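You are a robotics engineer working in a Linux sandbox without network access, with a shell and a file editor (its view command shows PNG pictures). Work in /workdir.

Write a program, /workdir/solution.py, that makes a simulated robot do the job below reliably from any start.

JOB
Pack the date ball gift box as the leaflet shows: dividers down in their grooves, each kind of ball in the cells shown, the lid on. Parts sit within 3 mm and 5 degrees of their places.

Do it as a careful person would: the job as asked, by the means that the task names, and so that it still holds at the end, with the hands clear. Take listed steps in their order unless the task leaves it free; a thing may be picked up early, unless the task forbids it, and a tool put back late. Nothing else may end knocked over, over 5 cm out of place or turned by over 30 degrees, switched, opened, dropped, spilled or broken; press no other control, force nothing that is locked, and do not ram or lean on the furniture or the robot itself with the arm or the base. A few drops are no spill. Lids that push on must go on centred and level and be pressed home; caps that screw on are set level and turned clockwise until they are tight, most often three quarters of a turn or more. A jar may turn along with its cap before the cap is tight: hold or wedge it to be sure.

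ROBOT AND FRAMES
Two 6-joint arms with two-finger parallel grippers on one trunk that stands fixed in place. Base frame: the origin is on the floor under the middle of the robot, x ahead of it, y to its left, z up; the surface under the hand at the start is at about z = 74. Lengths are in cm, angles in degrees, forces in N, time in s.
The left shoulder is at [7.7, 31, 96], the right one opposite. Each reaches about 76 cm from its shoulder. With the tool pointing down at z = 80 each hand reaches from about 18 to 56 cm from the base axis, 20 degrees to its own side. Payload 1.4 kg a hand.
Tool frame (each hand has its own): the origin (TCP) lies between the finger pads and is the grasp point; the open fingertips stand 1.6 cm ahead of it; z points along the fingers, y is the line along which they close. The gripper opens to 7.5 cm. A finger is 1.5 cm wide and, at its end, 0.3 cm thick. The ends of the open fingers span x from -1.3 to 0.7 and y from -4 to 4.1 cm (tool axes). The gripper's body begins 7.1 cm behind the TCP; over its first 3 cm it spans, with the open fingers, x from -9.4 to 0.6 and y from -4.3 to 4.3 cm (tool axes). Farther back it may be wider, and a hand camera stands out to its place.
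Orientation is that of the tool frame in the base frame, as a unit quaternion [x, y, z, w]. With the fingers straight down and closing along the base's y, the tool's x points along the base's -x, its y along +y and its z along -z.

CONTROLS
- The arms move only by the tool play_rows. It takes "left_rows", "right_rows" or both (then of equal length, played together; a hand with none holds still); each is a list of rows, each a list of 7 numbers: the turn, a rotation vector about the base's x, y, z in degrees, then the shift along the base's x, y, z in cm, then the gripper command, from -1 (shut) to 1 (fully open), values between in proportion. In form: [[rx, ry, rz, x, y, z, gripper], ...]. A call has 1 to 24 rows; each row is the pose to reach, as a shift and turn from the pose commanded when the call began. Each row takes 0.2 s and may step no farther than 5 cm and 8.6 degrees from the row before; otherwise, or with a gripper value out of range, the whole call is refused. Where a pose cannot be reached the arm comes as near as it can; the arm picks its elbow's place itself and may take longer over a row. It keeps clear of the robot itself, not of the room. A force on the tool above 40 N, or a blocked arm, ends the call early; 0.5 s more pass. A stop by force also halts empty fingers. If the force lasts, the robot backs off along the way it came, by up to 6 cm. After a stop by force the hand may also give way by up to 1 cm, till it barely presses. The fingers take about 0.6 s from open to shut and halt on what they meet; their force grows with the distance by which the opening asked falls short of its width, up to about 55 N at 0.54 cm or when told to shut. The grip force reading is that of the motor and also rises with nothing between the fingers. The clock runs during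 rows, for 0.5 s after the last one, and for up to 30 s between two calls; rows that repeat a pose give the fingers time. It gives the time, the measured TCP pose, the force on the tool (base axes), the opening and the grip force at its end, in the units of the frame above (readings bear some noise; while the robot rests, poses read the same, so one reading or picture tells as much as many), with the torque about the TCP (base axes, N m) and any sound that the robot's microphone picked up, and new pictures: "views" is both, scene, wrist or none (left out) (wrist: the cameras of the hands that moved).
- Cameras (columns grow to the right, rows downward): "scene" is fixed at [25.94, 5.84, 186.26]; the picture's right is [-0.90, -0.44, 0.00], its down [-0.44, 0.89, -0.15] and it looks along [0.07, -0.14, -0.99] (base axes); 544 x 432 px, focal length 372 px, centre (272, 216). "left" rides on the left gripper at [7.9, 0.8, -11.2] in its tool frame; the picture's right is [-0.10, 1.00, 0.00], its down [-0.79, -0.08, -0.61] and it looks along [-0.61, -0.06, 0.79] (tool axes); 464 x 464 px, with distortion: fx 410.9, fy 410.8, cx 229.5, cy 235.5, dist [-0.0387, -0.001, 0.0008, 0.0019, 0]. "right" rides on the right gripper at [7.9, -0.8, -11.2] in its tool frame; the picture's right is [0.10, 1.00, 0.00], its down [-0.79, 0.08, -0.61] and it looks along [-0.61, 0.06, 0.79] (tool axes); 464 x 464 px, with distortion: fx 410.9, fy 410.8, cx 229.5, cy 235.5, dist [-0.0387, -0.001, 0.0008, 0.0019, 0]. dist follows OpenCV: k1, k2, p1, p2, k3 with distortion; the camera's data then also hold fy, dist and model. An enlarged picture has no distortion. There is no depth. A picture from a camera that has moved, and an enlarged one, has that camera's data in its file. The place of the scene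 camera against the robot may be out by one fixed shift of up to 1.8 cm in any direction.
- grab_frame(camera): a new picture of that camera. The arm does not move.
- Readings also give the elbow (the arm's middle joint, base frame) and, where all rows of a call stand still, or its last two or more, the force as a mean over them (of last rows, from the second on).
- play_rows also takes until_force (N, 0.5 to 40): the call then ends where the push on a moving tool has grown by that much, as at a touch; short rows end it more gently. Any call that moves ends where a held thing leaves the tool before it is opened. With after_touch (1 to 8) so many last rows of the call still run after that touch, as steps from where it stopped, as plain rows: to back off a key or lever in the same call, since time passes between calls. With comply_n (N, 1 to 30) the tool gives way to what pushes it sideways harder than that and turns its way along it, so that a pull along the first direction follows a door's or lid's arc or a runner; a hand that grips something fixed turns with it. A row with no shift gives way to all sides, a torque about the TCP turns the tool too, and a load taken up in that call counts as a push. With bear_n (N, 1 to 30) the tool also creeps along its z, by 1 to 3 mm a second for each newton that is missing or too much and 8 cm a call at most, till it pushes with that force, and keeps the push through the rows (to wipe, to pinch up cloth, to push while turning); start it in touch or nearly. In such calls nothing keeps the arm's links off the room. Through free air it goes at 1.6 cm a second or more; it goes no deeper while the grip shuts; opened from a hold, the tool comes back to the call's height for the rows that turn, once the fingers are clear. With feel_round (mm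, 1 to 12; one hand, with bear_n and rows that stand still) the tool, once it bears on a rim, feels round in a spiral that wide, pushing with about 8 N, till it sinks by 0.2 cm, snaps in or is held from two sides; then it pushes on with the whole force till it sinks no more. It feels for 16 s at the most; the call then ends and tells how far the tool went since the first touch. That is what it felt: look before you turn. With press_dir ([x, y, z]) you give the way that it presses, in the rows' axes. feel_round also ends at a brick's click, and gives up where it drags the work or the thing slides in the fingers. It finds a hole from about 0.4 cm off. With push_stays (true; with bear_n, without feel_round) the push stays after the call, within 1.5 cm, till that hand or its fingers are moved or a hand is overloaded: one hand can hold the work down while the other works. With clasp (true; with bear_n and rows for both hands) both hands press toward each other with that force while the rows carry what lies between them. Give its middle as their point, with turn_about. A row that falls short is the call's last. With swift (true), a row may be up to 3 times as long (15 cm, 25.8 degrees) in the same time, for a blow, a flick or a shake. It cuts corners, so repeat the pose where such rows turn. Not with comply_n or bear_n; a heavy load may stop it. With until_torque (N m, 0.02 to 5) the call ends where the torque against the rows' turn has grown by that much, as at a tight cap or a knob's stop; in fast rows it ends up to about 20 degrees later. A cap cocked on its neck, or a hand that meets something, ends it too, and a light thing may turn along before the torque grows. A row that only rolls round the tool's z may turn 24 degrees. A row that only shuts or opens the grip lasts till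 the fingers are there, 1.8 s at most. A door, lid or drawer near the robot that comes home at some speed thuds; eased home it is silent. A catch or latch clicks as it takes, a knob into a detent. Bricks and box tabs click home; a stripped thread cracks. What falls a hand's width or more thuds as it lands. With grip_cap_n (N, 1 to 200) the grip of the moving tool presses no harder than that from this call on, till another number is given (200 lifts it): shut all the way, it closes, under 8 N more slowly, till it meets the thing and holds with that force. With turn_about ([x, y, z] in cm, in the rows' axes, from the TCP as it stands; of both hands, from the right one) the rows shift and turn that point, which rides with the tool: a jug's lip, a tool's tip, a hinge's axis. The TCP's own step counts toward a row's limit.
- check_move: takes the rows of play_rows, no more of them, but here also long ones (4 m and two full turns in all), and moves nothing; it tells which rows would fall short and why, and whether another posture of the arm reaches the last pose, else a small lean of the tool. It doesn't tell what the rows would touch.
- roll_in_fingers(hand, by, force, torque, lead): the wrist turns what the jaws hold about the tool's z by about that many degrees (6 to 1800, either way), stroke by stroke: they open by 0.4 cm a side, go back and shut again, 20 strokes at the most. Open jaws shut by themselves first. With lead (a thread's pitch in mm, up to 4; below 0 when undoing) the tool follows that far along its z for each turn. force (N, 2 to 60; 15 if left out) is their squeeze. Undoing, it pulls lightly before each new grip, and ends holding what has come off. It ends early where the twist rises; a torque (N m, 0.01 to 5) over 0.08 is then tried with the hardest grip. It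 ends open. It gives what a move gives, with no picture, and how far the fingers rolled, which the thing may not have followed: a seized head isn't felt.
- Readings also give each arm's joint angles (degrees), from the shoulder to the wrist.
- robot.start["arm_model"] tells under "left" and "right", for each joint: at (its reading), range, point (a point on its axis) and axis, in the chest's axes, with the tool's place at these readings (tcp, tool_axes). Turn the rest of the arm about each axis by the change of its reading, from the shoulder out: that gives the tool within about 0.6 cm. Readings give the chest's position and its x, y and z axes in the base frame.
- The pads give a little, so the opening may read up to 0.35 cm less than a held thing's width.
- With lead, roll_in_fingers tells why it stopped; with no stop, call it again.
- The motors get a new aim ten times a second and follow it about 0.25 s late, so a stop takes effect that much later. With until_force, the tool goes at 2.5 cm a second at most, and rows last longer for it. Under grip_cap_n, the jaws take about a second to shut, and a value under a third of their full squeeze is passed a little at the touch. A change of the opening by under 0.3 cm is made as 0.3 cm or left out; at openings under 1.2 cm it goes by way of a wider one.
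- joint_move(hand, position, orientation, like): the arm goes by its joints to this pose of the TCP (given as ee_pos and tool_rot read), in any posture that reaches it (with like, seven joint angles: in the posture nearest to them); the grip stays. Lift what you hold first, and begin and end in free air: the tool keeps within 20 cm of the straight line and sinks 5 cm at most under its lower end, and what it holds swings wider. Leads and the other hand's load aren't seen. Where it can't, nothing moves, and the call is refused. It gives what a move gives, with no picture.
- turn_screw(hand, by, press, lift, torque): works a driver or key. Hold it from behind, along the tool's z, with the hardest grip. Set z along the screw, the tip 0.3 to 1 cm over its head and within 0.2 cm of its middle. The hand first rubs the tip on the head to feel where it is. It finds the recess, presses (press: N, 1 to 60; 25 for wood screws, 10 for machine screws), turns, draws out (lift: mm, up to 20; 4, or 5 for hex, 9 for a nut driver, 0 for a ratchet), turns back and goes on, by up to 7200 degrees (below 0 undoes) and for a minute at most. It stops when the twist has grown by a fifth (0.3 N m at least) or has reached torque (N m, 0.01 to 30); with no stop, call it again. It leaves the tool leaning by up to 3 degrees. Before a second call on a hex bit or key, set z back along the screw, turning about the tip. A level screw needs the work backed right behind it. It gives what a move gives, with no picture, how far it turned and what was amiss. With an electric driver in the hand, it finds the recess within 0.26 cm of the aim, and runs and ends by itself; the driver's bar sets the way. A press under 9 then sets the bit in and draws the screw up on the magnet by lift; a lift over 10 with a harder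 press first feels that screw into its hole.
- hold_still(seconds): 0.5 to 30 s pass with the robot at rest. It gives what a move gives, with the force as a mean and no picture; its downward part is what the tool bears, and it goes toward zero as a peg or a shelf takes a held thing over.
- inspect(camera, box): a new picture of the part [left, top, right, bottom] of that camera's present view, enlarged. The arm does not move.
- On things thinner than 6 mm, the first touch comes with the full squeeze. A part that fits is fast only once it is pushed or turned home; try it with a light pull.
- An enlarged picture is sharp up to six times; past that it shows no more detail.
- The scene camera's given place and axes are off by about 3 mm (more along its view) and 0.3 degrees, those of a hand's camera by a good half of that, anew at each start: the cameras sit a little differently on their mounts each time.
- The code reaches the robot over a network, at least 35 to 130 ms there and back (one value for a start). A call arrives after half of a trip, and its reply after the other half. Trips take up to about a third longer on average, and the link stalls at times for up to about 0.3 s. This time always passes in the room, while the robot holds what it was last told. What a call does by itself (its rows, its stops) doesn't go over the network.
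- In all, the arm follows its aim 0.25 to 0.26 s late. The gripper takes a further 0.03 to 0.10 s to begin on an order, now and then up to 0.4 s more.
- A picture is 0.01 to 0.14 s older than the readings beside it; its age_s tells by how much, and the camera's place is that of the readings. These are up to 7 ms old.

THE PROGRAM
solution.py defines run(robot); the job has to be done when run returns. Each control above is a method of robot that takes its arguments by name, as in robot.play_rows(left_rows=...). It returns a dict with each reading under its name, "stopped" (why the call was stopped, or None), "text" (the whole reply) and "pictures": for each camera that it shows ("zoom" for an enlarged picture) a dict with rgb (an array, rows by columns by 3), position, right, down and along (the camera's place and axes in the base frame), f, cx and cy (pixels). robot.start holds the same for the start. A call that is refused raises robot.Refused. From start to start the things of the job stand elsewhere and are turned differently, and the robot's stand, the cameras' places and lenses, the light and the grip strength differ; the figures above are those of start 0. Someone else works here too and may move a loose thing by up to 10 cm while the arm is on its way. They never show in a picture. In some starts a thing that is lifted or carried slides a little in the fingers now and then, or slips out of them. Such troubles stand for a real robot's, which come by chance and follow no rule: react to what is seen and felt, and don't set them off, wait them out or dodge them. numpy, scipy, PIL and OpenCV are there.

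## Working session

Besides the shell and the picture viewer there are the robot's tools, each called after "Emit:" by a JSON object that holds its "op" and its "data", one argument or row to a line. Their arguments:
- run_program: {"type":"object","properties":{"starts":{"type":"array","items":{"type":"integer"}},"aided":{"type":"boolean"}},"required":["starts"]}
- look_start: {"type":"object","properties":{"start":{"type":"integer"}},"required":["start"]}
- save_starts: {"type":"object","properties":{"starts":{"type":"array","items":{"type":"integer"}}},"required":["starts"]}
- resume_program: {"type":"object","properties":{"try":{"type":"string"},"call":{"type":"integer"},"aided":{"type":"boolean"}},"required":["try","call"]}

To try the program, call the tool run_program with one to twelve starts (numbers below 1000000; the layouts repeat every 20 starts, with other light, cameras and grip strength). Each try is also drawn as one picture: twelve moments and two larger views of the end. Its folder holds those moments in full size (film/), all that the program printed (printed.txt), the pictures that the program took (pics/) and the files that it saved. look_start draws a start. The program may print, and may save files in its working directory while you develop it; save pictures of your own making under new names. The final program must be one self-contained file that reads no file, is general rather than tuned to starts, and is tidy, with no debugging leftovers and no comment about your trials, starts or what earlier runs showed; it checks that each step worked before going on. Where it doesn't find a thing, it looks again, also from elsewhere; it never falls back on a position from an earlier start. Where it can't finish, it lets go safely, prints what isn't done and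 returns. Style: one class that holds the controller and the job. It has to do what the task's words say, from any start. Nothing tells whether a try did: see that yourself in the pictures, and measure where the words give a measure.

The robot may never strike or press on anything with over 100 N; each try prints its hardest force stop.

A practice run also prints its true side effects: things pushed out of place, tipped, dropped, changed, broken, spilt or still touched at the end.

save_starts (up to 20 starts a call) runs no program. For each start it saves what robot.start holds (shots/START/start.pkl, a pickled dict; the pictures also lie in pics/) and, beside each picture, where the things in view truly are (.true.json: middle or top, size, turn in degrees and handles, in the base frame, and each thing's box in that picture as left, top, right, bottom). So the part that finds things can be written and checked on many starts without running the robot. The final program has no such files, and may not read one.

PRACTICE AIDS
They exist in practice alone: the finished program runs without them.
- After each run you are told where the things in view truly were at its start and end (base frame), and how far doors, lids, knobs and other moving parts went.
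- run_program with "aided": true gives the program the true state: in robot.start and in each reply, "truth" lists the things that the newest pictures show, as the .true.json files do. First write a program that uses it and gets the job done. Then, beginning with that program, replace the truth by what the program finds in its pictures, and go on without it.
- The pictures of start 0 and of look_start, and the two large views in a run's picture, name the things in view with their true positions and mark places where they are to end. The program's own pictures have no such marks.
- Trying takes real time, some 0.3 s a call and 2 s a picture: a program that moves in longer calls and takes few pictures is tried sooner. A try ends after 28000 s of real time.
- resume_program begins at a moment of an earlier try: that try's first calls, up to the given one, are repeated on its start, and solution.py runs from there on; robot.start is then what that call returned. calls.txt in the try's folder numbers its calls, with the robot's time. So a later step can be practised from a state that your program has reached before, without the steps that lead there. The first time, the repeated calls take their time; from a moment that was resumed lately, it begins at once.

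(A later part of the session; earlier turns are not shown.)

```bash
cd /workdir && sed -n 1,420p solution.py
```

```text
"""Pack the date ball gift box: dividers, balls by the leaflet's key, lid.

Each part is a model made of blocks, fitted to the edges in the pictures. The fit also tells where
the hands truly are, so every close move is steered by what the cameras see. While one hand sets a
divider or the lid, the other hand's camera watches from the side. Lengths are in cm, angles in degrees.
"""
from collections import Counter
from contextlib import suppress
from functools import partial
from itertools import product
from types import SimpleNamespace as Bag

import cv2
import numpy as np
from scipy.spatial.transform import Rotation as Rot

TABLE_Z = 74.0
PITCH, FLOOR, RIM = 4.6, 0.8, 3.0                # the box: cell size, height of its floor and its rim
CARD_HEIGHT, LONG_HALF, SHORT_HALF = 2.2, 14.0, 4.8
RACK_TOP, RACK_PITCH = 1.2, 3.09
LID_HEIGHT, KNOB_HEIGHT, LID_REST = 4.0, 2.2, 0.9
BALL_RADIUS, BALL_Z = 1.66, TABLE_Z + 1.85       # a ball lies on the table or on the thin tray
CELLS = np.array([(x, y, FLOOR + 1.6) for x in (PITCH / 2, -PITCH / 2) for y in PITCH * np.arange(2.5, -3, -1)])
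FULL_OPENING, FINGER_TIP, LEAST_BEND = 7.5, 1.6, 24
PLATE_X, PLATE_Z = 19.0, 84.3                    # the front edge of the robot's mounting plate
BODY_CORNERS = (17.3, 99, -11.7), (17.3, 10, -6)  # of that plate and of the trunk, in the chest's axes
SHOULDER_RADIUS, BODY_GAP, ARM_GAP = 6.5, 1.7, 6.0
TIP_OUTLINE = np.array([(0.72, 0.42, 0), (0.61, 0.23, 1.5), (0.53, 0, 1.5), (-0.8, 0.04, 1.6)])
PLAIN, WOOD, RED, BLANK = range(4)               # what a block is made of; BLANK only hides things
STEP_NEEDED = np.array([0.13, 0.10, 0.10])       # least step of redness, warmth, brightness at an edge
WINDOW_LOSS = 0.7                                # fewer edges show through the lid's tinted window
KINDS = ["coconut", "plain date", "sesame", "pistachio"]
PRINTED_TONES = np.array([(0.1, 0.12, -0.3), (0.32, 0.35, -1.3),   # of each kind on the leaflet, against its paper
                          (0.2, 0.37, -0.6), (0.08, 0.39, -0.9)])
BALL_GRIP, FULL_GRIP, BALL_TILTS = 1.5, 200, np.arange(-14, 36, 7)
BALL_OPENING, CAGE_OPENING = 4.8, 2.9            # round a loose ball; round the top of one that lies in its cell
BALL_IN_HAND, KNOB_IN_HAND = np.array([-0.15, 0, 0.85]), np.array([-0.3, 0, 0.7])
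SURVEY_SPOTS = [(-4, 33), (8, 33), (-10, 33), (0, 45), (0, 20),    # where to look for balls, counted from the box
                (-12, 12), (-12, -8), (10, 12), (10, -8), (0, -22)]
CARD_HEAD_START, LID_HEAD_START = 0.45, 0.25     # by so much one end goes in before the other
JOINTS = [0, 1, 3, 4, 5, 6]
SHOULDER, ELBOW = 1, 2                           # the shoulder raises and lowers the hand most exactly
JOINT_DRAG = np.array([0.22, 0.8, 0.48, 0.5, 0.55, 0.36])       # first guess of each joint's dead band
JOINT_SCATTER = np.array([0.07, 0.06, 0.13, 0.15, 0.13, 0.11])  # how exactly each joint can be set
JOINT_RUN_UP = np.array([0.3, 0.3, 0.4, 0.7, 0.6, 0.5])         # the shortest move that ends so exactly
JOINT_STIFFNESS = np.array([80, 80, 80, 10, 10, 10])            # N m per radian
HAND_SPHERES = np.array([(0, 0, -0.5, 3.5), (-2.5, 0, -4, 4.5), (-1.5, 0, -8.5, 5), (-7, 0, -8.5, 5),
                         (-4.4, 0, -14, 5), (7.9, 0, -11.2, 3)])
OPEN_FINGERS = np.linspace([(x, y, 1.6) for x in (-1, 0.8) for y in (-2.7, 2.7)],
                           [(x, y, -5.2) for x in (-5.4, 1.5) for y in (-4.5, 4.5)], 8).reshape(-1, 3)
UP = np.array([0.0, 0.0, 1.0])

# How far a fit may move a body: turns about, then shifts along, its own axes.
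HAND_SLACK = (2.0, 2.0, 2.0, 0.6, 0.6, 0.6)
RESTING_SLACK = (0.01, 0.01, 0.7, 0.3, 0.3, 0.005)
FALLEN_SLACK = (3.0, 8.0, 1.0, 0.5, 0.5, 1.0)
RACKED_SLACK = (10.0, 0.1, 0.6, 0.2, 0.06, 0.01)
SEATED_SLACK = (1.0, 0.1, 0.3, 0.07, 0.04, 0.02)
PINCHED_SLACK = (0.5, 3.0, 0.5, 0.4, 0.15, 0.4)
KNOB_SLACK = (1.5, 1.5, 2.0, 0.3, 0.3, 0.3)
GROOVED_SLACK = (1.0, 2.0, 0.3, 0.07, 0.06, 0.5)


# ---------------------------------------------------------------- geometry

def frame(pos=(0, 0, 0), yaw=0.0, pitch=0.0, roll=0.0):
    T = np.eye(4)
    T[:3, :3] = Rot.from_euler("ZYX", [yaw, pitch, roll], degrees=True).as_matrix()
    T[:3, 3] = pos
    return T


def tool_frame(pos, yaw=0.0, tilt=0.0):
    """Fingers down, leaning forward by tilt in the direction yaw, with the camera behind them."""
    return frame(pos, yaw, 180 - tilt)


def turn(rotvec):
    return cv2.Rodrigues(np.radians(np.asarray(rotvec, float)))[0]


def inv(T):
    return np.linalg.inv(T)


def apply(T, points):
    return np.asarray(points, float) @ T[:3, :3].T + T[:3, 3]


def gap(A, B):
    """Turn and shift that take pose A to pose B, in the outer axes."""
    return np.r_[Rot.from_matrix(B[:3, :3] @ A[:3, :3].T).as_rotvec(degrees=True), B[:3, 3] - A[:3, 3]]


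def moved(T, step):
    M = np.eye(4)
    M[:3, :3] = turn(step[:3]) @ T[:3, :3]
    M[:3, 3] = T[:3, 3] + step[3:]
    return M


def raised(T, height):
    return frame(height * UP) @ T


def levelled(T, pivot=0.0):
    """The same pose turned upright about a point at this height in it."""
    return raised(frame(apply(T, pivot * UP), yaw_of(T)), -pivot)


def yaw_of(T):
    return np.degrees(np.arctan2(T[1, 0], T[0, 0]))


def bearing(vector):
    return np.degrees(np.arctan2(vector[1], vector[0]))


def wrap(angle, period=360):
    return (angle + period / 2) % period - period / 2


def norm(v):
    return np.linalg.norm(v, axis=-1)


def unit(v):
    return v / np.maximum(norm(v), 1e-9)[..., None]


def forward(arm, q):
    """Tool pose, Jacobian (per degree) and joint places of an arm at these joint angles."""
    R, p = arm.chest[:3, :3], arm.chest[:3, 3]
    axes, places = [], []
    for axis, point, angle in zip(arm.axes, arm.points, q - arm.zero):
        axes.append(R @ axis)
        places.append(R @ point + p)
        R = R @ turn(axis * angle)
        p = places[-1] - R @ point
    T = np.eye(4)
    T[:3, :3], T[:3, 3] = R @ arm.tool[:3, :3], R @ arm.tool[:3, 3] + p
    axes, places = np.array(axes), np.array(places)
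    return T, np.vstack([axes.T, np.radians(1) * np.cross(axes, T[:3, 3] - places).T]), places


def inverse(arm, goal, q, margin=2.0):
    """Joint angles for a pose, and by how much it is missed. The place counts for more than the turn."""
    weight = np.array([1, 1, 1, 5, 5, 5])
    low, high = arm.limits[:, 0] + margin, arm.limits[:, 1] - margin
    q = np.clip(q, low, high)
    for _ in range(40):
        T, J, _ = forward(arm, q)
        miss, J = gap(T, goal) * weight, J * weight[:, None]
        step = np.linalg.solve(J.T @ J + 1e-3 * np.eye(6), J.T @ miss)
        J = J * ~(((q <= low) & (step < 0)) | ((q >= high) & (step > 0)))
        step = np.linalg.solve(J.T @ J + 1e-3 * np.eye(6), J.T @ miss)
        q = np.clip(q + step * min(1, 20 / max(np.abs(step).max(), 1e-9)), low, high)
        if np.abs(step).max() < 1e-3:
            break
    return q, norm(miss)


def arm_spheres(arm, q):
    """Centres and radii of spheres that cover an arm from its elbow on."""
    T, _, places = forward(arm, q)
    links = np.vstack([np.linspace(places[2], places[3], 5), places[4]])
    return np.vstack([apply(T, HAND_SPHERES[:, :3]), links]), np.r_[HAND_SPHERES[:, 3], [5] * 6]


def arms_gap(arm, q, other, other_q):
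    (a, a_radii), (b, b_radii) = arm_spheres(arm, q), arm_spheres(other, other_q)
    return (norm(a[:, None] - b) - a_radii[:, None] - b_radii).min()


def body_gap(arm, T):
    """The room that a hand at this pose has from the robot's mounting plate, trunk and shoulder."""
    centres = apply(T, HAND_SPHERES[:, :3])
    x, y, z = apply(inv(arm.chest), centres).T
    gaps = [norm(np.maximum(np.c_[x, np.abs(y), z] - corner, 0)) for corner in BODY_CORNERS]
    gaps.append(norm((centres - arm.base)[:, :2]) - SHOULDER_RADIUS)
    return (np.array(gaps) - HAND_SPHERES[:, 3]).min() - BODY_GAP


def overhang(arm, T, point):
    """By how much the sight from a hand at this pose to a point passes under the edge of the mounting plate."""
    eye = (T @ arm.hand.mount)[:3, 3]
    return max(0, PLATE_Z - np.interp(PLATE_X, (eye[0], point[0]), (eye[2], point[2])))


def tip_frame(pos, yaw=0.0, tilt=0.0):
    """The tool's pose when the fingertips are at pos."""
    return tool_frame(pos, yaw, tilt) @ frame((0, 0, -FINGER_TIP))


def holding(point, in_hand, yaw, tilt):
    """The tool's pose when this point of the hand is at that point."""
    return tool_frame(point, yaw, tilt) @ frame(-in_hand)


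def lowest_tip(tilt):
    """The point of the fingertips' edge that is lowest at this tilt, in the tool frame."""
    return np.array([np.clip(tilt / 20 - 0.15, -0.8, 0.5), 0, FINGER_TIP])


def paced(start, poses):
    """The same poses, with more put between those that lie too far apart for a row."""
    rows = []
    for T in poses:
        step = gap(start, T)
        n = int(max(norm(step[:3]) / 8.2, norm(step[3:]) / 4.6)) + 1
        rows += [moved(start, step * k / n) for k in range(1, n + 1)]
        start = T
    return rows


def rest_angles(arm, goal):
    """Joint angles from which a pose is best sought: the elbow up, the arm swung toward it."""
    side, radial = np.sign(arm.axes[0][2]), bearing(goal[:3, 3] - arm.base)
    return np.array([side * radial, 35, 75, 60, 90, side * wrap(radial - bearing(goal[:3, 1]) + 90)])


def swing(arm, T):
    return np.kron(np.eye(2), frame(yaw=bearing(T[:3, 3] - arm.base))[:3, :3])


def slant(arm, T):
    """How far a thing at this pose moves along its own x and y for each cm that the shoulder raises it."""
    r = (T[:3, 3] - arm.base) @ T[:3, :3]
    return r[:2] * -r[2] / norm(r[:2]) ** 2


def true_pose(arm, read):
    """Where the hand is when its motors read this pose. The error swings round with the arm."""
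    return moved(read, swing(arm, read) @ arm.bias)


def read_pose(arm, true):
    read = true
    for _ in range(3):
        read = moved(true, -swing(arm, read) @ arm.bias)
    return read


def viewpoint(arm, target, heading, elevation, distance):
    """The pose of a hand whose camera has the target in the upper part of its picture, clear of the fingers."""
    sight = arm.hand.mount[:3, :3] @ unit(np.array([0, -0.3, 1]))
    T = tool_frame((0, 0, 0), heading, 90 - elevation - np.degrees(np.arctan2(-sight[0], sight[2])))
    T[:3, 3] = target - T[:3, :3] @ (arm.hand.mount[:3, 3] + distance * sight)
    return T

# ---------------------------------------------------------------- models of the parts

def block(x, y, z, stuff, bevel=0.0):
    return [min(x), min(y), min(z), max(x), max(y), max(z), stuff, bevel]


def make_shape(blocks, ends=(), step=0.8):
    """A model made of blocks, with points strung along its edges. The ends are the points by which it is lined up."""
    blocks = np.array(blocks, float)
    rows = []
    for b, a in product(blocks, range(3)):
        length = b[3 + a] - b[a]
        if b[6] == BLANK or length < 0.22:
            continue
        n = max(1, round(length / (step if length > 3 else step / 2)))
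        for signs, k in product(product((-1, 1), repeat=2), range(n)):
            outward = np.insert(signs, a, 0)
            point = (b[:3] + b[3:6] + outward * (b[3:6] - b[:3])) / 2
            point[a] = b[a] + length * (k + 0.5) / n
            rows.append([*point, *np.eye(3)[a], *outward, length / n, b[6], b[7]])
    rows = np.array(rows).reshape(-1, 12)
    points, axes, outward = rows[:, :3], rows[:, 3:6], rows[:, 6:9]
    across, filled = np.cross(axes, outward), 0
    for probe in (outward, -outward, across, -across):
        p = (points + 0.01 * probe)[:, None]
        within = ((p > blocks[:, :3]) & (p < blocks[:, 3:6])).all(2)
        filled = filled + (within & (blocks[:, 6] == rows[:, 10:11])).any(1)
    rows = rows[filled % 2 == 1]
    return Bag(blocks=blocks, points=rows[:, :3], axes=rows[:, 3:6], outward=rows[:, 6:9], span=rows[:, 9],
               stuff=rows[:, 10], bevel=rows[:, 11], ends=np.array(list(ends), float))


def between(half, cuts, width):
    """The stretches that remain of -half..half when slots of this width are cut at these places."""
    ends = [-half] + [c + s * width / 2 for c in cuts for s in (-1, 1)] + [half]
    return list(zip(ends[::2], ends[1::2]))


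def box_shape():
    blocks = [block((-5.8, 5.8), (-15, 15), (0, FLOOR), WOOD, 0.1)]
    for s in (-1, 1):
        blocks += [block((s * 4.9, s * 5.3), (-14.5, 14.5), (FLOOR, RIM), WOOD, 0.05),
                   block((-4.9, 4.9), (s * 14.1, s * 14.5), (FLOOR, RIM), WOOD, 0.05)]
        for z, width in (((FLOOR, RIM - 0.2), 0.42), ((RIM - 0.2, RIM), 0.62)):
            blocks += [block((s * 4.6, s * 4.9), y, z, WOOD) for y in between(14.1, PITCH * np.arange(-2, 3), width)]
            blocks += [block(x, (s * 13.8, s * 14.1), z, WOOD) for x in between(4.6, [0], width)]
    return make_shape(blocks)


def divider_shape(long):
    """Along x, standing on z = 0. The long one has five slots from above, a short one has one from below."""
    half, cuts = (LONG_HALF, PITCH * np.arange(-2, 3)) if long else (SHORT_HALF, [0])
    layers = [((0, 1.07), [], 0), ((1.07, 2.0), cuts, 0.42), ((2.0, CARD_HEIGHT), cuts, 0.62)]
    blocks = [block(x, (-0.145, 0.145), z if long else CARD_HEIGHT - np.array(z), RED)
              for z, slots, width in layers for x in between(half, slots, width)]
    return make_shape(blocks, [(-half, 0, 0), (half, 0, 0)], 0.6)


def rack_shape():
    middle = -2.5 * RACK_PITCH
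    blocks = [block((-14.85, 14.85), (middle - 9.38, middle + 9.38), (0, RACK_TOP), WOOD, 0.3)]
    for s, y in product((-1, 1), between(9.25, RACK_PITCH * np.arange(-2.5, 3), 0.6)):
        blocks.append(block((s * 2.2, s * 3.4), middle + np.array(y), (RACK_TOP, RACK_TOP + 0.7), WOOD))
    return make_shape(blocks)


def lid_shape():
    top = LID_HEIGHT
    blocks = [block((-5.73, 5.73), (-0.8, 0.8), (top, top + 0.03), WOOD),
              block((-1.3, 1.3), (-1.3, 1.3), (top, top + KNOB_HEIGHT), BLANK)]
    for s in (-1, 1):
        blocks += [block((s * 5.4, s * 5.7), (-14.9, 14.9), (0, top), RED),
                   block((-5.4, 5.4), (s * 14.6, s * 14.9), (0, top), RED),
                   block((s * 4.2, s * 5.4), (-14.6, 14.6), (top - 0.3, top), RED),
                   block((-4.2, 4.2), (s * 13.4, s * 14.6), (top - 0.3, top), RED),
                   block((s * 5.7, s * 5.73), (-0.8, 0.8), (0, top), WOOD)]
    return make_shape(blocks, product((-5.4, 5.4), (-14.6, 14.6), [0]))


def ball_shape():
    return make_shape([block((-r, r), (-r, r), (-h, h), BLANK) for r, h in ((1.7, 0.6), (1.2, 1.6))], [(0, 0, 0)])


def gripper_hulls(width, own):
    """Corners of convex pieces that cover a gripper, in its tool frame."""
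    sections = [(1.9, -1.0, 0.8, 0.5), (-1.6, -3.0, 1.1, 1.15), (-5.2, -5.4, 1.5, 2.8), (-7.1, -9.4, 1.6, 3.1)]
    hulls = [[(x, s * (width / 2 + y), z) for z, *xs, thick in pair for x in xs for y in (-0.2, thick)]
             for s in (-1, 1) for pair in zip(sections, sections[1:])]
    hulls.append(list(product((-9.4, -0.5 if own else 1.6), (-5.2, 5.2), (-6.6, -10.2))))
    return hulls if own else hulls + [list(product((-8, -1), (-3.5, 3.5), (-10, -22))),
                                      list(product((-1, 10), (-3, 3), (-9, -14)))]


def body(name, shape, local, parent=None, slack=None, kind=None):
    """Something with a pose, which may ride on another body."""
    return Bag(name=name, shape=shape, local=local, parent=parent, slack=slack, kind=kind, seen=False)


def pose_of(thing):
    return thing.local if thing.parent is None else pose_of(thing.parent) @ thing.local


def rides_on(thing, other):
    return thing is other or (thing.parent is not None and rides_on(thing.parent, other))


def attach(thing, parent, slack):
    pose = pose_of(thing)
    thing.parent, thing.slack = parent, slack
    thing.local = pose if parent is None else inv(pose_of(parent)) @ pose


# ---------------------------------------------------------------- pictures

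def camera_frame(picture):
    T = np.eye(4)
    T[:3, :3] = Rot.from_matrix(np.c_[picture["right"], picture["down"], picture["along"]]).as_matrix()
    T[:3, 3] = picture["position"]
    return T


def make_view(picture, eye, hands=(), clutter=()):
    """A picture, with the body that its camera rides on, and the hands and things that may block its sight."""
    view = Bag(rgb=np.asarray(picture["rgb"], np.float32), eye=eye, hands=hands, clutter=clutter,
               dist=picture.get("dist"), f=np.array([picture["f"], picture.get("fy", picture["f"])], float),
               centre=np.array([picture["cx"], picture["cy"]]) - 0.5)
    return aimed(view)


def aimed(view):
    """Bring the camera's pose and the mask of the grippers up to date."""
    view.pose = pose_of(view.eye) @ view.eye.mount
    view.blind = np.zeros(view.rgb.shape[:2], np.uint8)
    for hand in view.hands:
        for corners in gripper_hulls(hand.width, hand is view.eye):
            pixels, depth = project(view, apply(hand.local, corners))
            if depth.min() > 1:
                cv2.fillConvexPoly(view.blind, cv2.convexHull(pixels.astype(np.int32)), 255)
    return view


def project(view, points):
    """Pixels and depths of points given in the base frame."""
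    p = (np.asarray(points, float) - view.pose[:3, 3]) @ view.pose[:3, :3]
    xy = p[..., :2] / np.maximum(p[..., 2:], 0.01)
    if view.dist is not None:
        k1, k2, p1, p2 = view.dist[:4]
        x, y = np.clip(xy[..., 0], -1.5, 1.5), np.clip(xy[..., 1], -1.5, 1.5)
        r2 = x * x + y * y
        k = 1 + k1 * r2 + k2 * r2 * r2
        xy = np.stack([x * k + 2 * p1 * x * y + p2 * (r2 + 2 * x * x),
                       y * k + 2 * p2 * x * y + p1 * (r2 + 2 * y * y)], -1)
    return xy * view.f + view.centre, p[..., 2]


def rays(view, pixels):
    xy = (np.asarray(pixels, float).reshape(-1, 2) - view.centre) / view.f
    if view.dist is not None:
        xy = cv2.undistortPoints(xy[:, None], np.eye(3), np.asarray(view.dist, float))[:, 0]
    return unit(np.c_[xy, np.ones(len(xy))] @ view.pose[:3, :3].T)


def at_height(view, pixels, z):
    eye, sight = view.pose[:3, 3], rays(view, pixels)
    return eye + sight * ((z - eye[2]) / np.minimum(sight[:, 2], -1e-3))[:, None]


def inside(view, pixels, margin=0):
    h, w = view.rgb.shape[:2]
    return ((pixels >= margin) & (pixels <= np.array([w - 1, h - 1]) - margin)).all(-1)
```

Emit:
{"op": "run_program", "data": {
  "starts": [504,505,506,507,508,509,510,511,516,519,522,533]
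}}

```text
start 504: the program ran to its end; ended at 1099 s after 713 calls; force stops 0; side effects: none; picture: runs/055_start504/film.png
truly, at the start (base frame, cm): wooden gift box middle [41.4, -9.7, 75.5], turned -87.0 degrees; long divider middle [42.7, -30.7, 76.3], turned -4.0 degrees; short divider middle [42.5, -33.8, 76.3], turned -4.0 degrees; short divider middle [42.3, -36.9, 76.3], turned -4.0 degrees; short divider middle [42.1, -39.9, 76.3], turned -4.0 degrees; short divider middle [41.9, -43.0, 76.3], turned -4.0 degrees; short divider middle [41.7, -46.1, 76.3], turned -4.0 degrees; coconut ball middle [50.7, 28.2, 76.0], turned -124.0 degrees; plain date ball middle [57.2, 28.0, 76.0], turned -46.0 degrees; sesame ball middle [40.7, 20.6, 76.0], turned -128.0 degrees; pistachio ball middle [56.6, 34.5, 75.6], turned -108.0 degrees; coconut ball middle [48.4, 20.6, 76.0], turned -127.0 degrees; plain date ball middle [56.5, 19.2, 76.0], turned 1.0 degrees; sesame ball middle [40.9, 33.1, 75.7], turned -126.0 degrees; pistachio ball middle [33.3, 34.5, 75.6], turned 10.0 degrees; coconut ball middle [48.3, 14.4, 76.0], turned -8.0 degrees
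truly, at the end (base frame, cm): wooden gift box middle [40.4, -10.4, 75.5], turned -87.0 degrees; long divider middle [40.4, -10.4, 75.9], turned 93.0 degrees; short divider middle [40.9, -19.6, 75.9], turned 3.0 degrees; short divider middle [40.6, -15.0, 75.9], turned 3.0 degrees; short divider middle [40.4, -10.4, 75.9], turned 3.0 degrees; short divider middle [40.2, -5.8, 75.9], turned 3.0 degrees; short divider middle [40.0, -1.2, 75.9], turned 3.0 degrees; coconut ball middle [37.9, -8.1, 76.4], turned -116.0 degrees; plain date ball middle [43.3, -21.9, 76.4], turned -80.0 degrees; sesame ball middle [42.4, -7.8, 76.4], turned -160.0 degrees; pistachio ball middle [38.6, -22.1, 76.4], turned 155.0 degrees; coconut ball middle [42.1, 1.2, 76.4], turned -154.0 degrees; plain date ball middle [38.1, -12.8, 76.4], turned -56.0 degrees; sesame ball middle [38.3, -17.2, 76.4], turned -100.0 degrees; pistachio ball middle [37.8, -3.5, 76.4], turned -94.0 degrees; coconut ball middle [42.5, -17.8, 76.5], turned -16.0 degrees

start 505: the program ran to its end; ended at 1022 s after 663 calls; force stops 0; side effects: none; picture: runs/055_start505/film.png
truly, at the start (base frame, cm): wooden gift box middle [39.8, -4.9, 75.5], turned -90.0 degrees; long divider middle [42.1, -26.6, 76.3], turned -5.0 degrees; short divider middle [41.9, -29.7, 76.3], turned -5.0 degrees; short divider middle [41.6, -32.8, 76.3], turned -5.0 degrees; short divider middle [41.4, -35.8, 76.3], turned -5.0 degrees; short divider middle [41.1, -38.9, 76.3], turned -5.0 degrees; short divider middle [40.9, -42.0, 76.3], turned -5.0 degrees; coconut ball middle [41.7, 30.0, 76.0], turned 62.0 degrees; plain date ball middle [48.6, 31.7, 76.0], turned 48.0 degrees; sesame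 ball middle [34.2, 31.0, 76.0], turned 29.0 degrees; pistachio ball middle [52.1, 39.0, 75.6], turned 62.0 degrees; coconut ball middle [42.1, 38.1, 75.6], turned 83.0 degrees; plain date ball middle [48.9, 25.2, 76.0], turned 88.0 degrees; sesame ball middle [30.6, 25.4, 76.0], turned 110.0 degrees; pistachio ball middle [33.1, 39.1, 75.6], turned 152.0 degrees; coconut ball middle [43.3, 23.4, 76.0], turned 150.0 degrees
truly, at the end (base frame, cm): wooden gift box middle [38.8, -5.4, 75.5], turned -89.0 degrees; long divider middle [38.8, -5.4, 75.9], turned 91.0 degrees; short divider middle [38.9, -14.6, 75.9], turned 1.0 degrees; short divider middle [38.8, -10.0, 75.9], turned 1.0 degrees; short divider middle [38.7, -5.4, 75.9], turned 1.0 degrees; short divider middle [38.7, -0.8, 75.9], turned 1.0 degrees; short divider middle [38.6, 3.8, 75.9], turned 1.0 degrees; coconut ball middle [41.1, -12.3, 76.4], turned 10.0 degrees; plain date ball middle [36.5, -7.9, 76.4], turned -6.0 degrees; sesame ball middle [40.9, -2.9, 76.4], turned -17.0 degrees; pistachio ball middle [36.5, -17.0, 76.4], turned -81.0 degrees; coconut ball middle [36.4, -3.1, 76.4], turned -53.0 degrees; plain date ball middle [40.9, 1.6, 76.4], turned 53.0 degrees; sesame ball middle [36.5, -12.2, 76.4], turned 109.0 degrees; pistachio ball middle [36.5, 1.3, 76.4], turned 45.0 degrees; coconut ball middle [41.0, 6.2, 76.4], turned 123.0 degrees

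start 506: the program ran to its end; ended at 1172 s after 796 calls; force stops 0; side effects: none; picture: runs/055_start506/film.png
truly, at the start (base frame, cm): wooden gift box middle [40.5, 5.2, 75.5], turned -96.0 degrees; long divider middle [40.5, -17.0, 76.3], turned 1.0 degrees; short divider middle [40.6, -20.1, 76.3], turned 1.0 degrees; short divider middle [40.6, -23.2, 76.3], turned 1.0 degrees; short divider middle [40.7, -26.3, 76.3], turned 1.0 degrees; short divider middle [40.8, -29.4, 76.3], turned 1.0 degrees; short divider middle [40.8, -32.5, 76.3], turned 1.0 degrees; coconut ball middle [43.2, 41.3, 76.0], turned 96.0 degrees; plain date ball middle [52.0, 48.8, 75.6], turned -106.0 degrees; sesame ball middle [34.3, 42.1, 76.0], turned -69.0 degrees; pistachio ball middle [30.3, 49.4, 75.6], turned -94.0 degrees; coconut ball middle [43.4, 35.6, 76.0], turned -127.0 degrees; plain date ball middle [51.1, 36.0, 76.0], turned 83.0 degrees; sesame ball middle [30.6, 35.4, 76.0], turned 110.0 degrees; pistachio ball middle [37.6, 33.7, 76.0], turned 79.0 degrees; coconut ball middle [43.3, 29.4, 76.0], turned -8.0 degrees
truly, at the end (base frame, cm): wooden gift box middle [39.7, 4.6, 75.5], turned -96.0 degrees; long divider middle [39.7, 4.6, 75.9], turned 84.0 degrees; short divider middle [38.9, -4.6, 75.9], turned -6.0 degrees; short divider middle [39.3, 0.0, 75.9], turned -6.0 degrees; short divider middle [39.8, 4.6, 75.9], turned -6.0 degrees; short divider middle [40.2, 9.2, 75.9], turned -6.0 degrees; short divider middle [40.6, 13.8, 75.9], turned -6.0 degrees; coconut ball middle [37.5, 7.2, 76.4], turned 30.0 degrees; plain date ball middle [40.8, -6.9, 76.4], turned 110.0 degrees; sesame ball middle [42.2, 6.7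, 76.4], turned -124.0 degrees; pistachio ball middle [38.1, 11.7, 76.4], turned -176.0 degrees; coconut ball middle [43.2, 15.8, 76.4], turned -156.0 degrees; plain date ball middle [42.8, 11.3, 76.4], turned 65.0 degrees; sesame ball middle [38.4, 16.4, 76.4], turned 81.0 degrees; pistachio ball middle [41.8, 2.1, 76.4], turned 35.0 degrees; coconut ball middle [41.5, -2.4, 76.4], turned -66.0 degrees

start 507: the program ran to its end; ended at 958 s after 650 calls; force stops 0; side effects: none; picture: runs/055_start507/film.png
truly, at the start (base frame, cm): wooden gift box middle [37.7, 1.3, 75.5], turned -86.0 degrees; long divider middle [42.3, -22.6, 76.3], turned 10.0 degrees; short divider middle [42.8, -25.6, 76.3], turned 10.0 degrees; short divider middle [43.4, -28.7, 76.3], turned 10.0 degrees; short divider middle [43.9, -31.7, 76.3], turned 10.0 degrees; short divider middle [44.4, -34.8, 76.3], turned 10.0 degrees; short divider middle [45.0, -37.8, 76.3], turned 10.0 degrees; coconut ball middle [52.2, 44.9, 75.6], turned 164.0 degrees; plain date ball middle [52.0, 36.6, 76.0], turned -164.0 degrees; sesame ball middle [30.6, 36.6, 76.0], turned -72.0 degrees; pistachio ball middle [28.6, 44.3, 75.6], turned 144.0 degrees; coconut ball middle [37.4, 35.2, 76.0], turned 139.0 degrees; plain date ball middle [48.9, 30.2, 76.0], turned 88.0 degrees; sesame ball middle [38.1, 43.1, 75.6], turned -72.0 degrees; pistachio ball middle [30.9, 29.5, 76.0], turned -156.0 degrees; coconut ball middle [43.3, 24.4, 76.0], turned -8.0 degrees
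truly, at the end (base frame, cm): wooden gift box middle [37.0, 0.5, 75.5], turned -85.0 degrees; long divider middle [36.9, 0.5, 75.9], turned 95.0 degrees; short divider middle [37.7, -8.7, 75.9], turned 5.0 degrees; short divider middle [37.3, -4.1, 75.9], turned 6.0 degrees; short divider middle [37.0, 0.5, 75.9], turned 5.0 degrees; short divider middle [36.5, 5.1, 75.9], turned 5.0 degrees; short divider middle [36.1, 9.7, 75.9], turned 5.0 degrees; coconut ball middle [34.3, 2.6, 76.4], turned 72.0 degrees; plain date ball middle [34.8, -1.9, 76.4], turned -177.0 degrees; sesame ball middle [33.6, 11.8, 76.4], turned -122.0 degrees; pistachio ball middle [35.7, -11.1, 76.4], turned 22.0 degrees; coconut ball middle [39.8, -6.1, 76.4], turned 81.0 degrees; plain date ball middle [38.6, 7.6, 76.4], turned 53.0 degrees; sesame ball middle [35.1, -6.5, 76.4], turned 150.0 degrees; pistachio ball middle [34.0, 7.3, 76.4], turned 164.0 degrees; coconut ball middle [38.1, 12.4, 76.4], turned -27.0 degrees

start 508: the program ran to its end; ended at 1141 s after 763 calls; force stops 0; side effects: none; picture: runs/055_start508/film.png
truly, at the start (base frame, cm): wooden gift box middle [32.2, -3.3, 75.5], turned -98.0 degrees; long divider middle [39.7, -27.1, 76.3], turned -5.0 degrees; short divider middle [39.5, -30.2, 76.3], turned -5.0 degrees; short divider middle [39.2, -33.3, 76.3], turned -5.0 degrees; short divider middle [39.0, -36.4, 76.3], turned -5.0 degrees; short divider middle [38.7, -39.5, 76.3], turned -5.0 degrees; short divider middle [38.5, -42.6, 76.3], turned -5.0 degrees; coconut ball middle [45.7, 38.9, 75.6], turned 21.0 degrees; plain date ball middle [43.6, 31.7, 76.0], turned 48.0 degrees; sesame ball middle [25.6, 31.6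, 76.0], turned -72.0 degrees; pistachio ball middle [28.3, 38.1, 75.6], turned 88.0 degrees; coconut ball middle [37.9, 39.9, 75.6], turned -135.0 degrees; plain date ball middle [43.9, 25.2, 76.0], turned 88.0 degrees; sesame ball middle [25.6, 25.4, 76.0], turned 110.0 degrees; pistachio ball middle [31.7, 31.7, 76.0], turned -150.0 degrees; coconut ball middle [37.5, 29.3, 76.0], turned 175.0 degrees
truly, at the end (base frame, cm): wooden gift box middle [31.5, -3.6, 75.5], turned -97.0 degrees; long divider middle [31.5, -3.6, 75.9], turned 83.0 degrees; short divider middle [30.4, -12.8, 75.9], turned -7.0 degrees; short divider middle [30.9, -8.2, 75.9], turned -7.0 degrees; short divider middle [31.6, -3.7, 75.9], turned -7.0 degrees; short divider middle [32.1, 0.9, 75.9], turned -7.0 degrees; short divider middle [32.7, 5.5, 75.9], turned -7.0 degrees; coconut ball middle [29.4, -1.0, 76.4], turned 46.0 degrees; plain date ball middle [28.9, -5.6, 76.4], turned -16.0 degrees; sesame ball middle [28.4, -10.2, 76.4], turned -67.0 degrees; pistachio ball middle [27.7, -14.8, 76.4], turned -62.0 degrees; coconut ball middle [32.9, -10.7, 76.4], turned 119.0 degrees; plain date ball middle [32.2, -15.3, 76.4], turned 32.0 degrees; sesame ball middle [30.6, 8.2, 76.4], turned 79.0 degrees; pistachio ball middle [30.1, 3.5, 76.4], turned 156.0 degrees; coconut ball middle [35.2, 7.6, 76.4], turned 136.0 degrees

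start 509: the program ran to its end; ended at 1039 s after 674 calls; force stops 0; side effects: none; picture: runs/055_start509/film.png
truly, at the start (base frame, cm): wooden gift box middle [34.0, -9.5, 75.5], turned -99.0 degrees; long divider middle [33.9, -32.5, 76.3], turned -7.0 degrees; short divider middle [33.5, -35.6, 76.3], turned -7.0 degrees; short divider middle [33.1, -38.7, 76.3], turned -7.0 degrees; short divider middle [32.8, -41.7, 76.3], turned -7.0 degrees; short divider middle [32.4, -44.8, 76.3], turned -7.0 degrees; short divider middle [32.1, -47.9, 76.3], turned -7.0 degrees; coconut ball middle [35.7, 34.4, 75.6], turned -103.0 degrees; sesame ball middle [23.8, 29.8, 76.0], turned 19.0 degrees; pistachio ball middle [29.5, 26.7, 76.0], turned 139.0 degrees; coconut ball middle [36.1, 27.0, 76.0], turned 102.0 degrees; plain date ball middle [43.9, 20.2, 76.0], turned 87.0 degrees; sesame ball middle [25.6, 20.4, 76.0], turned 110.0 degrees; pistachio ball middle [32.3, 20.7, 76.0], turned -67.0 degrees; coconut ball middle [38.4, 20.2, 76.0], turned 12.0 degrees; plain date ball middle [39.3, 14.9, 76.0], turned -15.0 degrees
truly, at the end (base frame, cm): wooden gift box middle [33.5, -9.9, 75.5], turned -99.0 degrees; long divider middle [33.4, -9.9, 75.9], turned 81.0 degrees; short divider middle [32.0, -19.0, 75.9], turned -9.0 degrees; short divider middle [32.8, -14.4, 75.9], turned -9.0 degrees; short divider middle [33.4, -9.9, 75.9], turned -9.0 degrees; short divider middle [34.2, -5.3, 75.9], turned -8.0 degrees; short divider middle [34.9, -0.8, 75.9], turned -9.0 degrees; coconut ball middle [31.6, -7.2, 76.4], turned 129.0 degrees; plain date ball middle [30.8, -11.6, 76.4], turned -50.0 degrees; sesame ball middle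 [30.0, -16.4, 76.4], turned -2.0 degrees; pistachio ball middle [29.4, -20.7, 76.4], turned 135.0 degrees; coconut ball middle [34.7, -17.1, 76.4], turned 77.0 degrees; plain date ball middle [33.9, -21.7, 76.4], turned 39.0 degrees; sesame ball middle [33.0, 1.7, 76.4], turned 131.0 degrees; pistachio ball middle [32.2, -2.6, 76.4], turned -103.0 degrees; coconut ball middle [37.4, 1.2, 76.4], turned -15.0 degrees

start 510: the program ran to its end; ended at 1184 s after 728 calls; force stops 0; side effects: none; picture: runs/055_start510/film.png
truly, at the start (base frame, cm): wooden gift box middle [32.2, -11.1, 75.5], turned -85.0 degrees; long divider middle [35.0, -30.7, 76.3], turned 4.0 degrees; short divider middle [35.2, -33.8, 76.3], turned 4.0 degrees; short divider middle [35.4, -36.9, 76.3], turned 4.0 degrees; short divider middle [35.6, -40.0, 76.3], turned 4.0 degrees; short divider middle [35.7, -43.1, 76.3], turned 4.0 degrees; short divider middle [35.9, -46.2, 76.3], turned 4.0 degrees; coconut ball middle [38.2, 26.3, 76.0], turned 96.0 degrees; plain date ball middle [23.6, 25.5, 76.0], turned 2.0 degrees; sesame ball middle [28.8, 27.1, 76.0], turned 101.0 degrees; pistachio ball middle [30.1, 33.1, 75.7], turned -120.0 degrees; coconut ball middle [43.8, 34.8, 75.6], turned -95.0 degrees; plain date ball middle [43.9, 20.2, 76.0], turned 87.0 degrees; sesame ball middle [25.6, 20.4, 76.0], turned 110.0 degrees; pistachio ball middle [32.3, 20.7, 76.0], turned -67.0 degrees; coconut ball middle [38.5, 20.9, 76.0], turned 1.0 degrees
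truly, at the end (base frame, cm): wooden gift box middle [31.4, -11.7, 75.5], turned -85.0 degrees; long divider middle [31.4, -11.7, 75.9], turned 95.0 degrees; short divider middle [32.3, -20.8, 75.9], turned 5.0 degrees; short divider middle [31.8, -16.2, 75.9], turned 5.0 degrees; short divider middle [31.4, -11.7, 75.9], turned 6.0 degrees; short divider middle [31.0, -7.0, 75.9], turned 5.0 degrees; short divider middle [30.5, -2.5, 75.9], turned 5.0 degrees; coconut ball middle [34.4, -18.3, 76.4], turned 42.0 degrees; plain date ball middle [29.4, -14.1, 76.4], turned -34.0 degrees; sesame ball middle [28.2, -0.5, 76.4], turned 67.0 degrees; pistachio ball middle [30.0, -23.4, 76.4], turned 91.0 degrees; coconut ball middle [28.8, -9.4, 76.4], turned 152.0 degrees; plain date ball middle [33.1, -4.6, 76.4], turned 51.0 degrees; sesame ball middle [33.4, -9.2, 76.4], turned 139.0 degrees; pistachio ball middle [28.5, -5.1, 76.4], turned -101.0 degrees; coconut ball middle [32.6, 0.0, 76.4], turned -34.0 degrees

start 511: the program ran to its end; ended at 1062 s after 681 calls; force stops 0; side effects: none; picture: runs/055_start511/film.png
truly, at the start (base frame, cm): wooden gift box middle [34.4, -5.8, 75.5], turned -92.0 degrees; long divider middle [40.5, -27.3, 76.3], turned -9.0 degrees; short divider middle [40.0, -30.3, 76.3], turned -9.0 degrees; short divider middle [39.5, -33.4, 76.3], turned -9.0 degrees; short divider middle [39.0, -36.4, 76.3], turned -9.0 degrees; short divider middle [38.5, -39.5, 76.3], turned -9.0 degrees; short divider middle [38.0, -42.6, 76.3], turned -9.0 degrees; plain date ball middle [36.6, 25.1, 76.0], turned -99.0 degrees; sesame ball middle [25.4, 39.0, 75.6], turned -80.0 degrees; pistachio ball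 middle [32.1, 32.3, 76.0], turned 40.0 degrees; coconut ball middle [37.9, 30.8, 76.0], turned -89.0 degrees; plain date ball middle [43.9, 25.2, 76.0], turned 88.0 degrees; sesame ball middle [25.1, 30.8, 76.0], turned 134.0 degrees; pistachio ball middle [31.1, 25.3, 76.0], turned 81.0 degrees; coconut ball middle [40.0, 39.7, 75.6], turned -29.0 degrees; plain date ball middle [44.3, 19.2, 76.0], turned -83.0 degrees
truly, at the end (base frame, cm): wooden gift box middle [34.0, -6.3, 75.5], turned -92.0 degrees; long divider middle [33.9, -6.3, 75.9], turned 88.0 degrees; short divider middle [33.6, -15.5, 75.9], turned -2.0 degrees; short divider middle [33.7, -10.8, 75.9], turned -2.0 degrees; short divider middle [33.9, -6.2, 75.9], turned -2.0 degrees; short divider middle [34.1, -1.7, 75.9], turned -2.0 degrees; short divider middle [34.3, 2.9, 75.9], turned -2.0 degrees; coconut ball middle [35.9, -13.3, 76.4], turned 114.0 degrees; plain date ball middle [36.5, 0.4, 76.4], turned -137.0 degrees; sesame ball middle [36.2, -4.1, 76.4], turned 155.0 degrees; pistachio ball middle [32.1, 0.7, 76.4], turned -36.0 degrees; coconut ball middle [36.6, 5.2, 76.4], turned -133.0 degrees; plain date ball middle [35.8, -17.8, 76.4], turned 33.0 degrees; sesame ball middle [31.5, -13.2, 76.4], turned 3.0 degrees; pistachio ball middle [31.1, -17.6, 76.4], turned 84.0 degrees; coconut ball middle [31.7, -3.8, 76.4], turned -148.0 degrees

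start 516: the program ran to its end; ended at 1299 s after 769 calls; force stops 0; side effects: none; picture: runs/055_start516/film.png
truly, at the start (base frame, cm): wooden gift box middle [45.9, -14.5, 75.5], turned -93.0 degrees; long divider middle [42.1, -35.1, 76.3], turned 1.0 degrees; short divider middle [42.2, -38.2, 76.3], turned 1.0 degrees; short divider middle [42.2, -41.3, 76.3], turned 1.0 degrees; short divider middle [42.3, -44.4, 76.3], turned 1.0 degrees; short divider middle [42.3, -47.5, 76.3], turned 1.0 degrees; short divider middle [42.3, -50.6, 76.3], turned 1.0 degrees; coconut ball middle [55.3, 28.9, 75.6], turned 172.0 degrees; plain date ball middle [41.7, 28.8, 75.6], turned 68.0 degrees; sesame ball middle [36.4, 19.1, 76.0], turned 125.0 degrees; pistachio ball middle [54.7, 21.3, 76.0], turned 61.0 degrees; coconut ball middle [47.0, 29.8, 75.6], turned -89.0 degrees; plain date ball middle [49.0, 14.9, 76.0], turned -28.0 degrees; sesame ball middle [32.7, 29.9, 75.6], turned -169.0 degrees; pistachio ball middle [43.3, 22.0, 76.0], turned -127.0 degrees; coconut ball middle [48.3, 9.4, 76.0], turned -8.0 degrees
truly, at the end (base frame, cm): wooden gift box middle [44.9, -14.8, 75.5], turned -92.0 degrees; long divider middle [44.9, -14.8, 75.9], turned 88.0 degrees; short divider middle [44.5, -24.0, 75.9], turned -2.0 degrees; short divider middle [44.7, -19.4, 75.9], turned -2.0 degrees; short divider middle [44.8, -14.8, 75.9], turned -2.0 degrees; short divider middle [45.0, -10.1, 75.9], turned -2.0 degrees; short divider middle [45.3, -5.6, 75.9], turned -2.0 degrees; coconut ball middle [42.5, -12.3, 76.4], turned -163.0 degrees; plain date ball middle [42.4, -16.8, 76.4], turned -60.0 degrees; sesame ball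 middle [42.9, -3.1, 76.4], turned 100.0 degrees; pistachio ball middle [42.6, -7.8, 76.4], turned 22.0 degrees; coconut ball middle [46.9, -21.8, 76.4], turned 148.0 degrees; plain date ball middle [46.6, -26.1, 76.4], turned -95.0 degrees; sesame ball middle [42.3, -21.5, 76.4], turned 160.0 degrees; pistachio ball middle [42.2, -26.0, 76.4], turned 132.0 degrees; coconut ball middle [47.5, -3.3, 76.4], turned -24.0 degrees

start 519: the program ran to its end; ended at 1170 s after 755 calls; force stops 0; side effects: none; picture: runs/055_start519/film.png
truly, at the start (base frame, cm): wooden gift box middle [31.5, 6.9, 75.5], turned -83.0 degrees; long divider middle [35.4, -16.5, 76.3], turned 0.0 degrees; short divider middle [35.4, -19.6, 76.3], turned 0.0 degrees; short divider middle [35.3, -22.7, 76.3], turned 0.0 degrees; short divider middle [35.3, -25.8, 76.3], turned 0.0 degrees; short divider middle [35.3, -28.9, 76.3], turned 0.0 degrees; short divider middle [35.3, -32.0, 76.3], turned 0.0 degrees; coconut ball middle [38.2, 41.3, 76.0], turned 96.0 degrees; plain date ball middle [47.0, 37.4, 76.0], turned 170.0 degrees; sesame ball middle [25.6, 41.6, 76.0], turned -72.0 degrees; pistachio ball middle [32.2, 49.9, 75.6], turned 68.0 degrees; coconut ball middle [43.3, 44.7, 76.0], turned -95.0 degrees; plain date ball middle [37.9, 49.7, 75.6], turned 98.0 degrees; sesame ball middle [25.6, 35.4, 76.0], turned 110.0 degrees; pistachio ball middle [32.3, 35.7, 76.0], turned -67.0 degrees; coconut ball middle [38.9, 32.4, 76.0], turned 106.0 degrees
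truly, at the end (base frame, cm): wooden gift box middle [31.0, 6.4, 75.5], turned -83.0 degrees; long divider middle [31.0, 6.4, 75.9], turned 97.0 degrees; short divider middle [32.1, -2.8, 75.9], turned 8.0 degrees; short divider middle [31.5, 1.8, 75.9], turned 7.0 degrees; short divider middle [31.0, 6.3, 75.9], turned 8.0 degrees; short divider middle [30.4, 10.9, 75.9], turned 7.0 degrees; short divider middle [29.8, 15.5, 75.9], turned 8.0 degrees; coconut ball middle [34.3, -0.3, 76.4], turned 23.0 degrees; plain date ball middle [29.2, 3.9, 76.4], turned 29.0 degrees; sesame ball middle [29.6, -0.8, 76.4], turned 165.0 degrees; pistachio ball middle [30.3, -5.4, 76.4], turned -32.0 degrees; coconut ball middle [28.4, 8.4, 76.4], turned 147.0 degrees; plain date ball middle [34.6, -4.6, 76.4], turned -6.0 degrees; sesame ball middle [33.0, 8.9, 76.4], turned 45.0 degrees; pistachio ball middle [27.8, 13.0, 76.4], turned -123.0 degrees; coconut ball middle [31.9, 18.1, 76.4], turned 74.0 degrees

start 522: the program ran to its end; ended at 1050 s after 682 calls; force stops 0; side effects: none; picture: runs/055_start522/film.png
truly, at the start (base frame, cm): wooden gift box middle [38.0, 0.7, 75.5], turned -94.0 degrees; long divider middle [43.4, -20.3, 76.3], turned -5.0 degrees; short divider middle [43.2, -23.4, 76.3], turned -5.0 degrees; short divider middle [42.9, -26.5, 76.3], turned -5.0 degrees; short divider middle [42.6, -29.6, 76.3], turned -5.0 degrees; short divider middle [42.4, -32.6, 76.3], turned -5.0 degrees; short divider middle [42.1, -35.7, 76.3], turned -5.0 degrees; coconut ball middle [50.5, 31.6, 76.0], turned 30.0 degrees; plain date ball middle [44.1, 44.8, 75.6], turned -95.0 degrees; sesame ball middle [35.6, 44.9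, 75.6], turned 163.0 degrees; pistachio ball middle [36.9, 38.8, 76.0], turned -106.0 degrees; coconut ball middle [48.4, 37.2, 76.0], turned 90.0 degrees; plain date ball middle [28.7, 38.2, 76.0], turned 141.0 degrees; sesame ball middle [30.6, 30.4, 76.0], turned 110.0 degrees; pistachio ball middle [37.3, 30.7, 76.0], turned -67.0 degrees; coconut ball middle [43.3, 24.4, 76.0], turned -8.0 degrees
truly, at the end (base frame, cm): wooden gift box middle [37.3, 0.5, 75.5], turned -93.0 degrees; long divider middle [37.3, 0.6, 75.9], turned 87.0 degrees; short divider middle [36.9, -8.6, 75.9], turned -3.0 degrees; short divider middle [37.0, -4.1, 75.9], turned -3.0 degrees; short divider middle [37.3, 0.6, 75.9], turned -3.0 degrees; short divider middle [37.5, 5.1, 75.9], turned -3.0 degrees; short divider middle [37.7, 9.7, 75.9], turned -3.0 degrees; coconut ball middle [39.3, -6.6, 76.4], turned -19.0 degrees; plain date ball middle [40.0, 7.3, 76.4], turned -179.0 degrees; sesame ball middle [34.6, -6.2, 76.4], turned 69.0 degrees; pistachio ball middle [34.4, -10.7, 76.4], turned 125.0 degrees; coconut ball middle [35.0, 3.1, 76.4], turned 23.0 degrees; plain date ball middle [34.9, -1.5, 76.4], turned 60.0 degrees; sesame ball middle [35.4, 12.0, 76.4], turned 79.0 degrees; pistachio ball middle [35.5, 7.5, 76.4], turned -106.0 degrees; coconut ball middle [40.1, 11.9, 76.4], turned -12.0 degrees

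start 533: the program ran to its end; ended at 1005 s after 641 calls; force stops 0; side effects: none; picture: runs/055_start533/film.png
truly, at the start (base frame, cm): wooden gift box middle [42.1, -1.3, 75.5], turned -90.0 degrees; long divider middle [44.8, -21.2, 76.3], turned 4.0 degrees; short divider middle [45.0, -24.3, 76.3], turned 4.0 degrees; short divider middle [45.2, -27.4, 76.3], turned 4.0 degrees; short divider middle [45.4, -30.5, 76.3], turned 4.0 degrees; short divider middle [45.6, -33.6, 76.3], turned 4.0 degrees; short divider middle [45.8, -36.7, 76.3], turned 4.0 degrees; coconut ball middle [51.2, 35.6, 76.0], turned 100.0 degrees; plain date ball middle [57.0, 36.5, 76.0], turned 84.0 degrees; sesame ball middle [39.4, 44.9, 75.6], turned -13.0 degrees; pistachio ball middle [42.1, 36.1, 76.0], turned -6.0 degrees; coconut ball middle [44.9, 43.6, 75.6], turned -76.0 degrees; plain date ball middle [53.0, 43.1, 75.7], turned -18.0 degrees; sesame ball middle [34.5, 28.1, 76.0], turned 38.0 degrees; pistachio ball middle [43.7, 31.1, 76.0], turned 8.0 degrees; coconut ball middle [48.3, 24.4, 76.0], turned -8.0 degrees
truly, at the end (base frame, cm): wooden gift box middle [41.3, -2.0, 75.5], turned -90.0 degrees; long divider middle [41.3, -2.0, 75.9], turned 90.0 degrees; short divider middle [41.3, -11.2, 75.9], turned 1.0 degrees; short divider middle [41.4, -6.6, 75.9], turned 0.0 degrees; short divider middle [41.3, -2.0, 75.9], turned 0.0 degrees; short divider middle [41.4, 2.6, 75.9], turned 0.0 degrees; short divider middle [41.4, 7.2, 75.9], turned 0.0 degrees; coconut ball middle [43.5, -8.9, 76.4], turned 47.0 degrees; plain date ball middle [43.6, -13.4, 76.4], turned 58.0 degrees; sesame ball middle [38.9, 9.6, 76.4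], turned -84.0 degrees; pistachio ball middle [38.9, -13.3, 76.4], turned -68.0 degrees; coconut ball middle [38.9, 0.5, 76.4], turned 147.0 degrees; plain date ball middle [39.0, -4.1, 76.4], turned -153.0 degrees; sesame ball middle [43.5, 0.3, 76.4], turned 3.0 degrees; pistachio ball middle [43.7, -4.3, 76.4], turned -36.0 degrees; coconut ball middle [43.6, 9.6, 76.4], turned 4.0 degrees
```

```bash
cd /workdir && cp solution.py final_055.py && for d in runs/055_start*; do echo "$d: [$(cat $d/printed.txt | tr '\n' ' ' | cut -c1-200)]"; done; ls runs/055_start504; ls runs/055_start504/pics | tail -8; ls runs/055_start504/film; cat mont.py
```

```text
runs/055_start504: []
runs/055_start505: []
runs/055_start506: []
runs/055_start507: []
runs/055_start508: []
runs/055_start509: []
runs/055_start510: []
runs/055_start511: []
runs/055_start516: []
runs/055_start519: []
runs/055_start522: []
runs/055_start533: []
calls.txt
film
film.png
pics
printed.txt
solution.py
761_right.json
761_right.png
762_zoom.json
762_zoom.png
766_left.json
766_left.png
767_right.json
767_right.png
00_0s.png
01_39s.png
02_89s.png
03_133s.png
04_185s.png
05_256s.png
06_397s.png
07_549s.png
08_679s.png
09_799s.png
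10_989s.png
11_1099s.png
import sys
from PIL import Image, ImageDraw
def mont(out,files,cols=3,size=None):
    ims=[Image.open(f).convert('RGB') for f in files]
    if size: ims=[im.resize((size,int(size*im.size[1]/im.size[0])),Image.LANCZOS) for im in ims]
    w=max(i.size[0] for i in ims);h=max(i.size[1] for i in ims)
    rows=(len(ims)+cols-1)//cols
    W=Image.new('RGB',(w*cols,h*rows))
    for k,im in enumerate(ims):
        ImageDraw.Draw(im).text((3,3),'/'.join(files[k].split('/')[-3::2]),fill=(255,255,0))
        W.paste(im,(w*(k%cols),h*(k//cols)))
    W.save(out); print([i.size for i in ims])
if __name__=='__main__':
    mont(sys.argv[1],sys.argv[4:],int(sys.argv[2]),int(sys.argv[3]))
```

```bash
cd /workdir && files=""; for d in runs/055_start*; do f=$(ls $d/pics/*_left.png | tail -1); files="$files $f"; done; python3 mont.py v/endleft.png 4 400 $files; files=""; for d in runs/055_start*; do f=$(ls $d/pics/*_right.png | tail -1); files="$files $f"; done; python3 mont.py v/endright.png 4 400 $files
```

```text
[(400, 400), (400, 400), (400, 400), (400, 400), (400, 400), (400, 400), (400, 400), (400, 400), (400, 400), (400, 400), (400, 400), (400, 400)]
[(400, 400), (400, 400), (400, 400), (400, 400), (400, 400), (400, 400), (400, 400), (400, 400), (400, 400), (400, 400), (400, 400), (400, 400)]
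```

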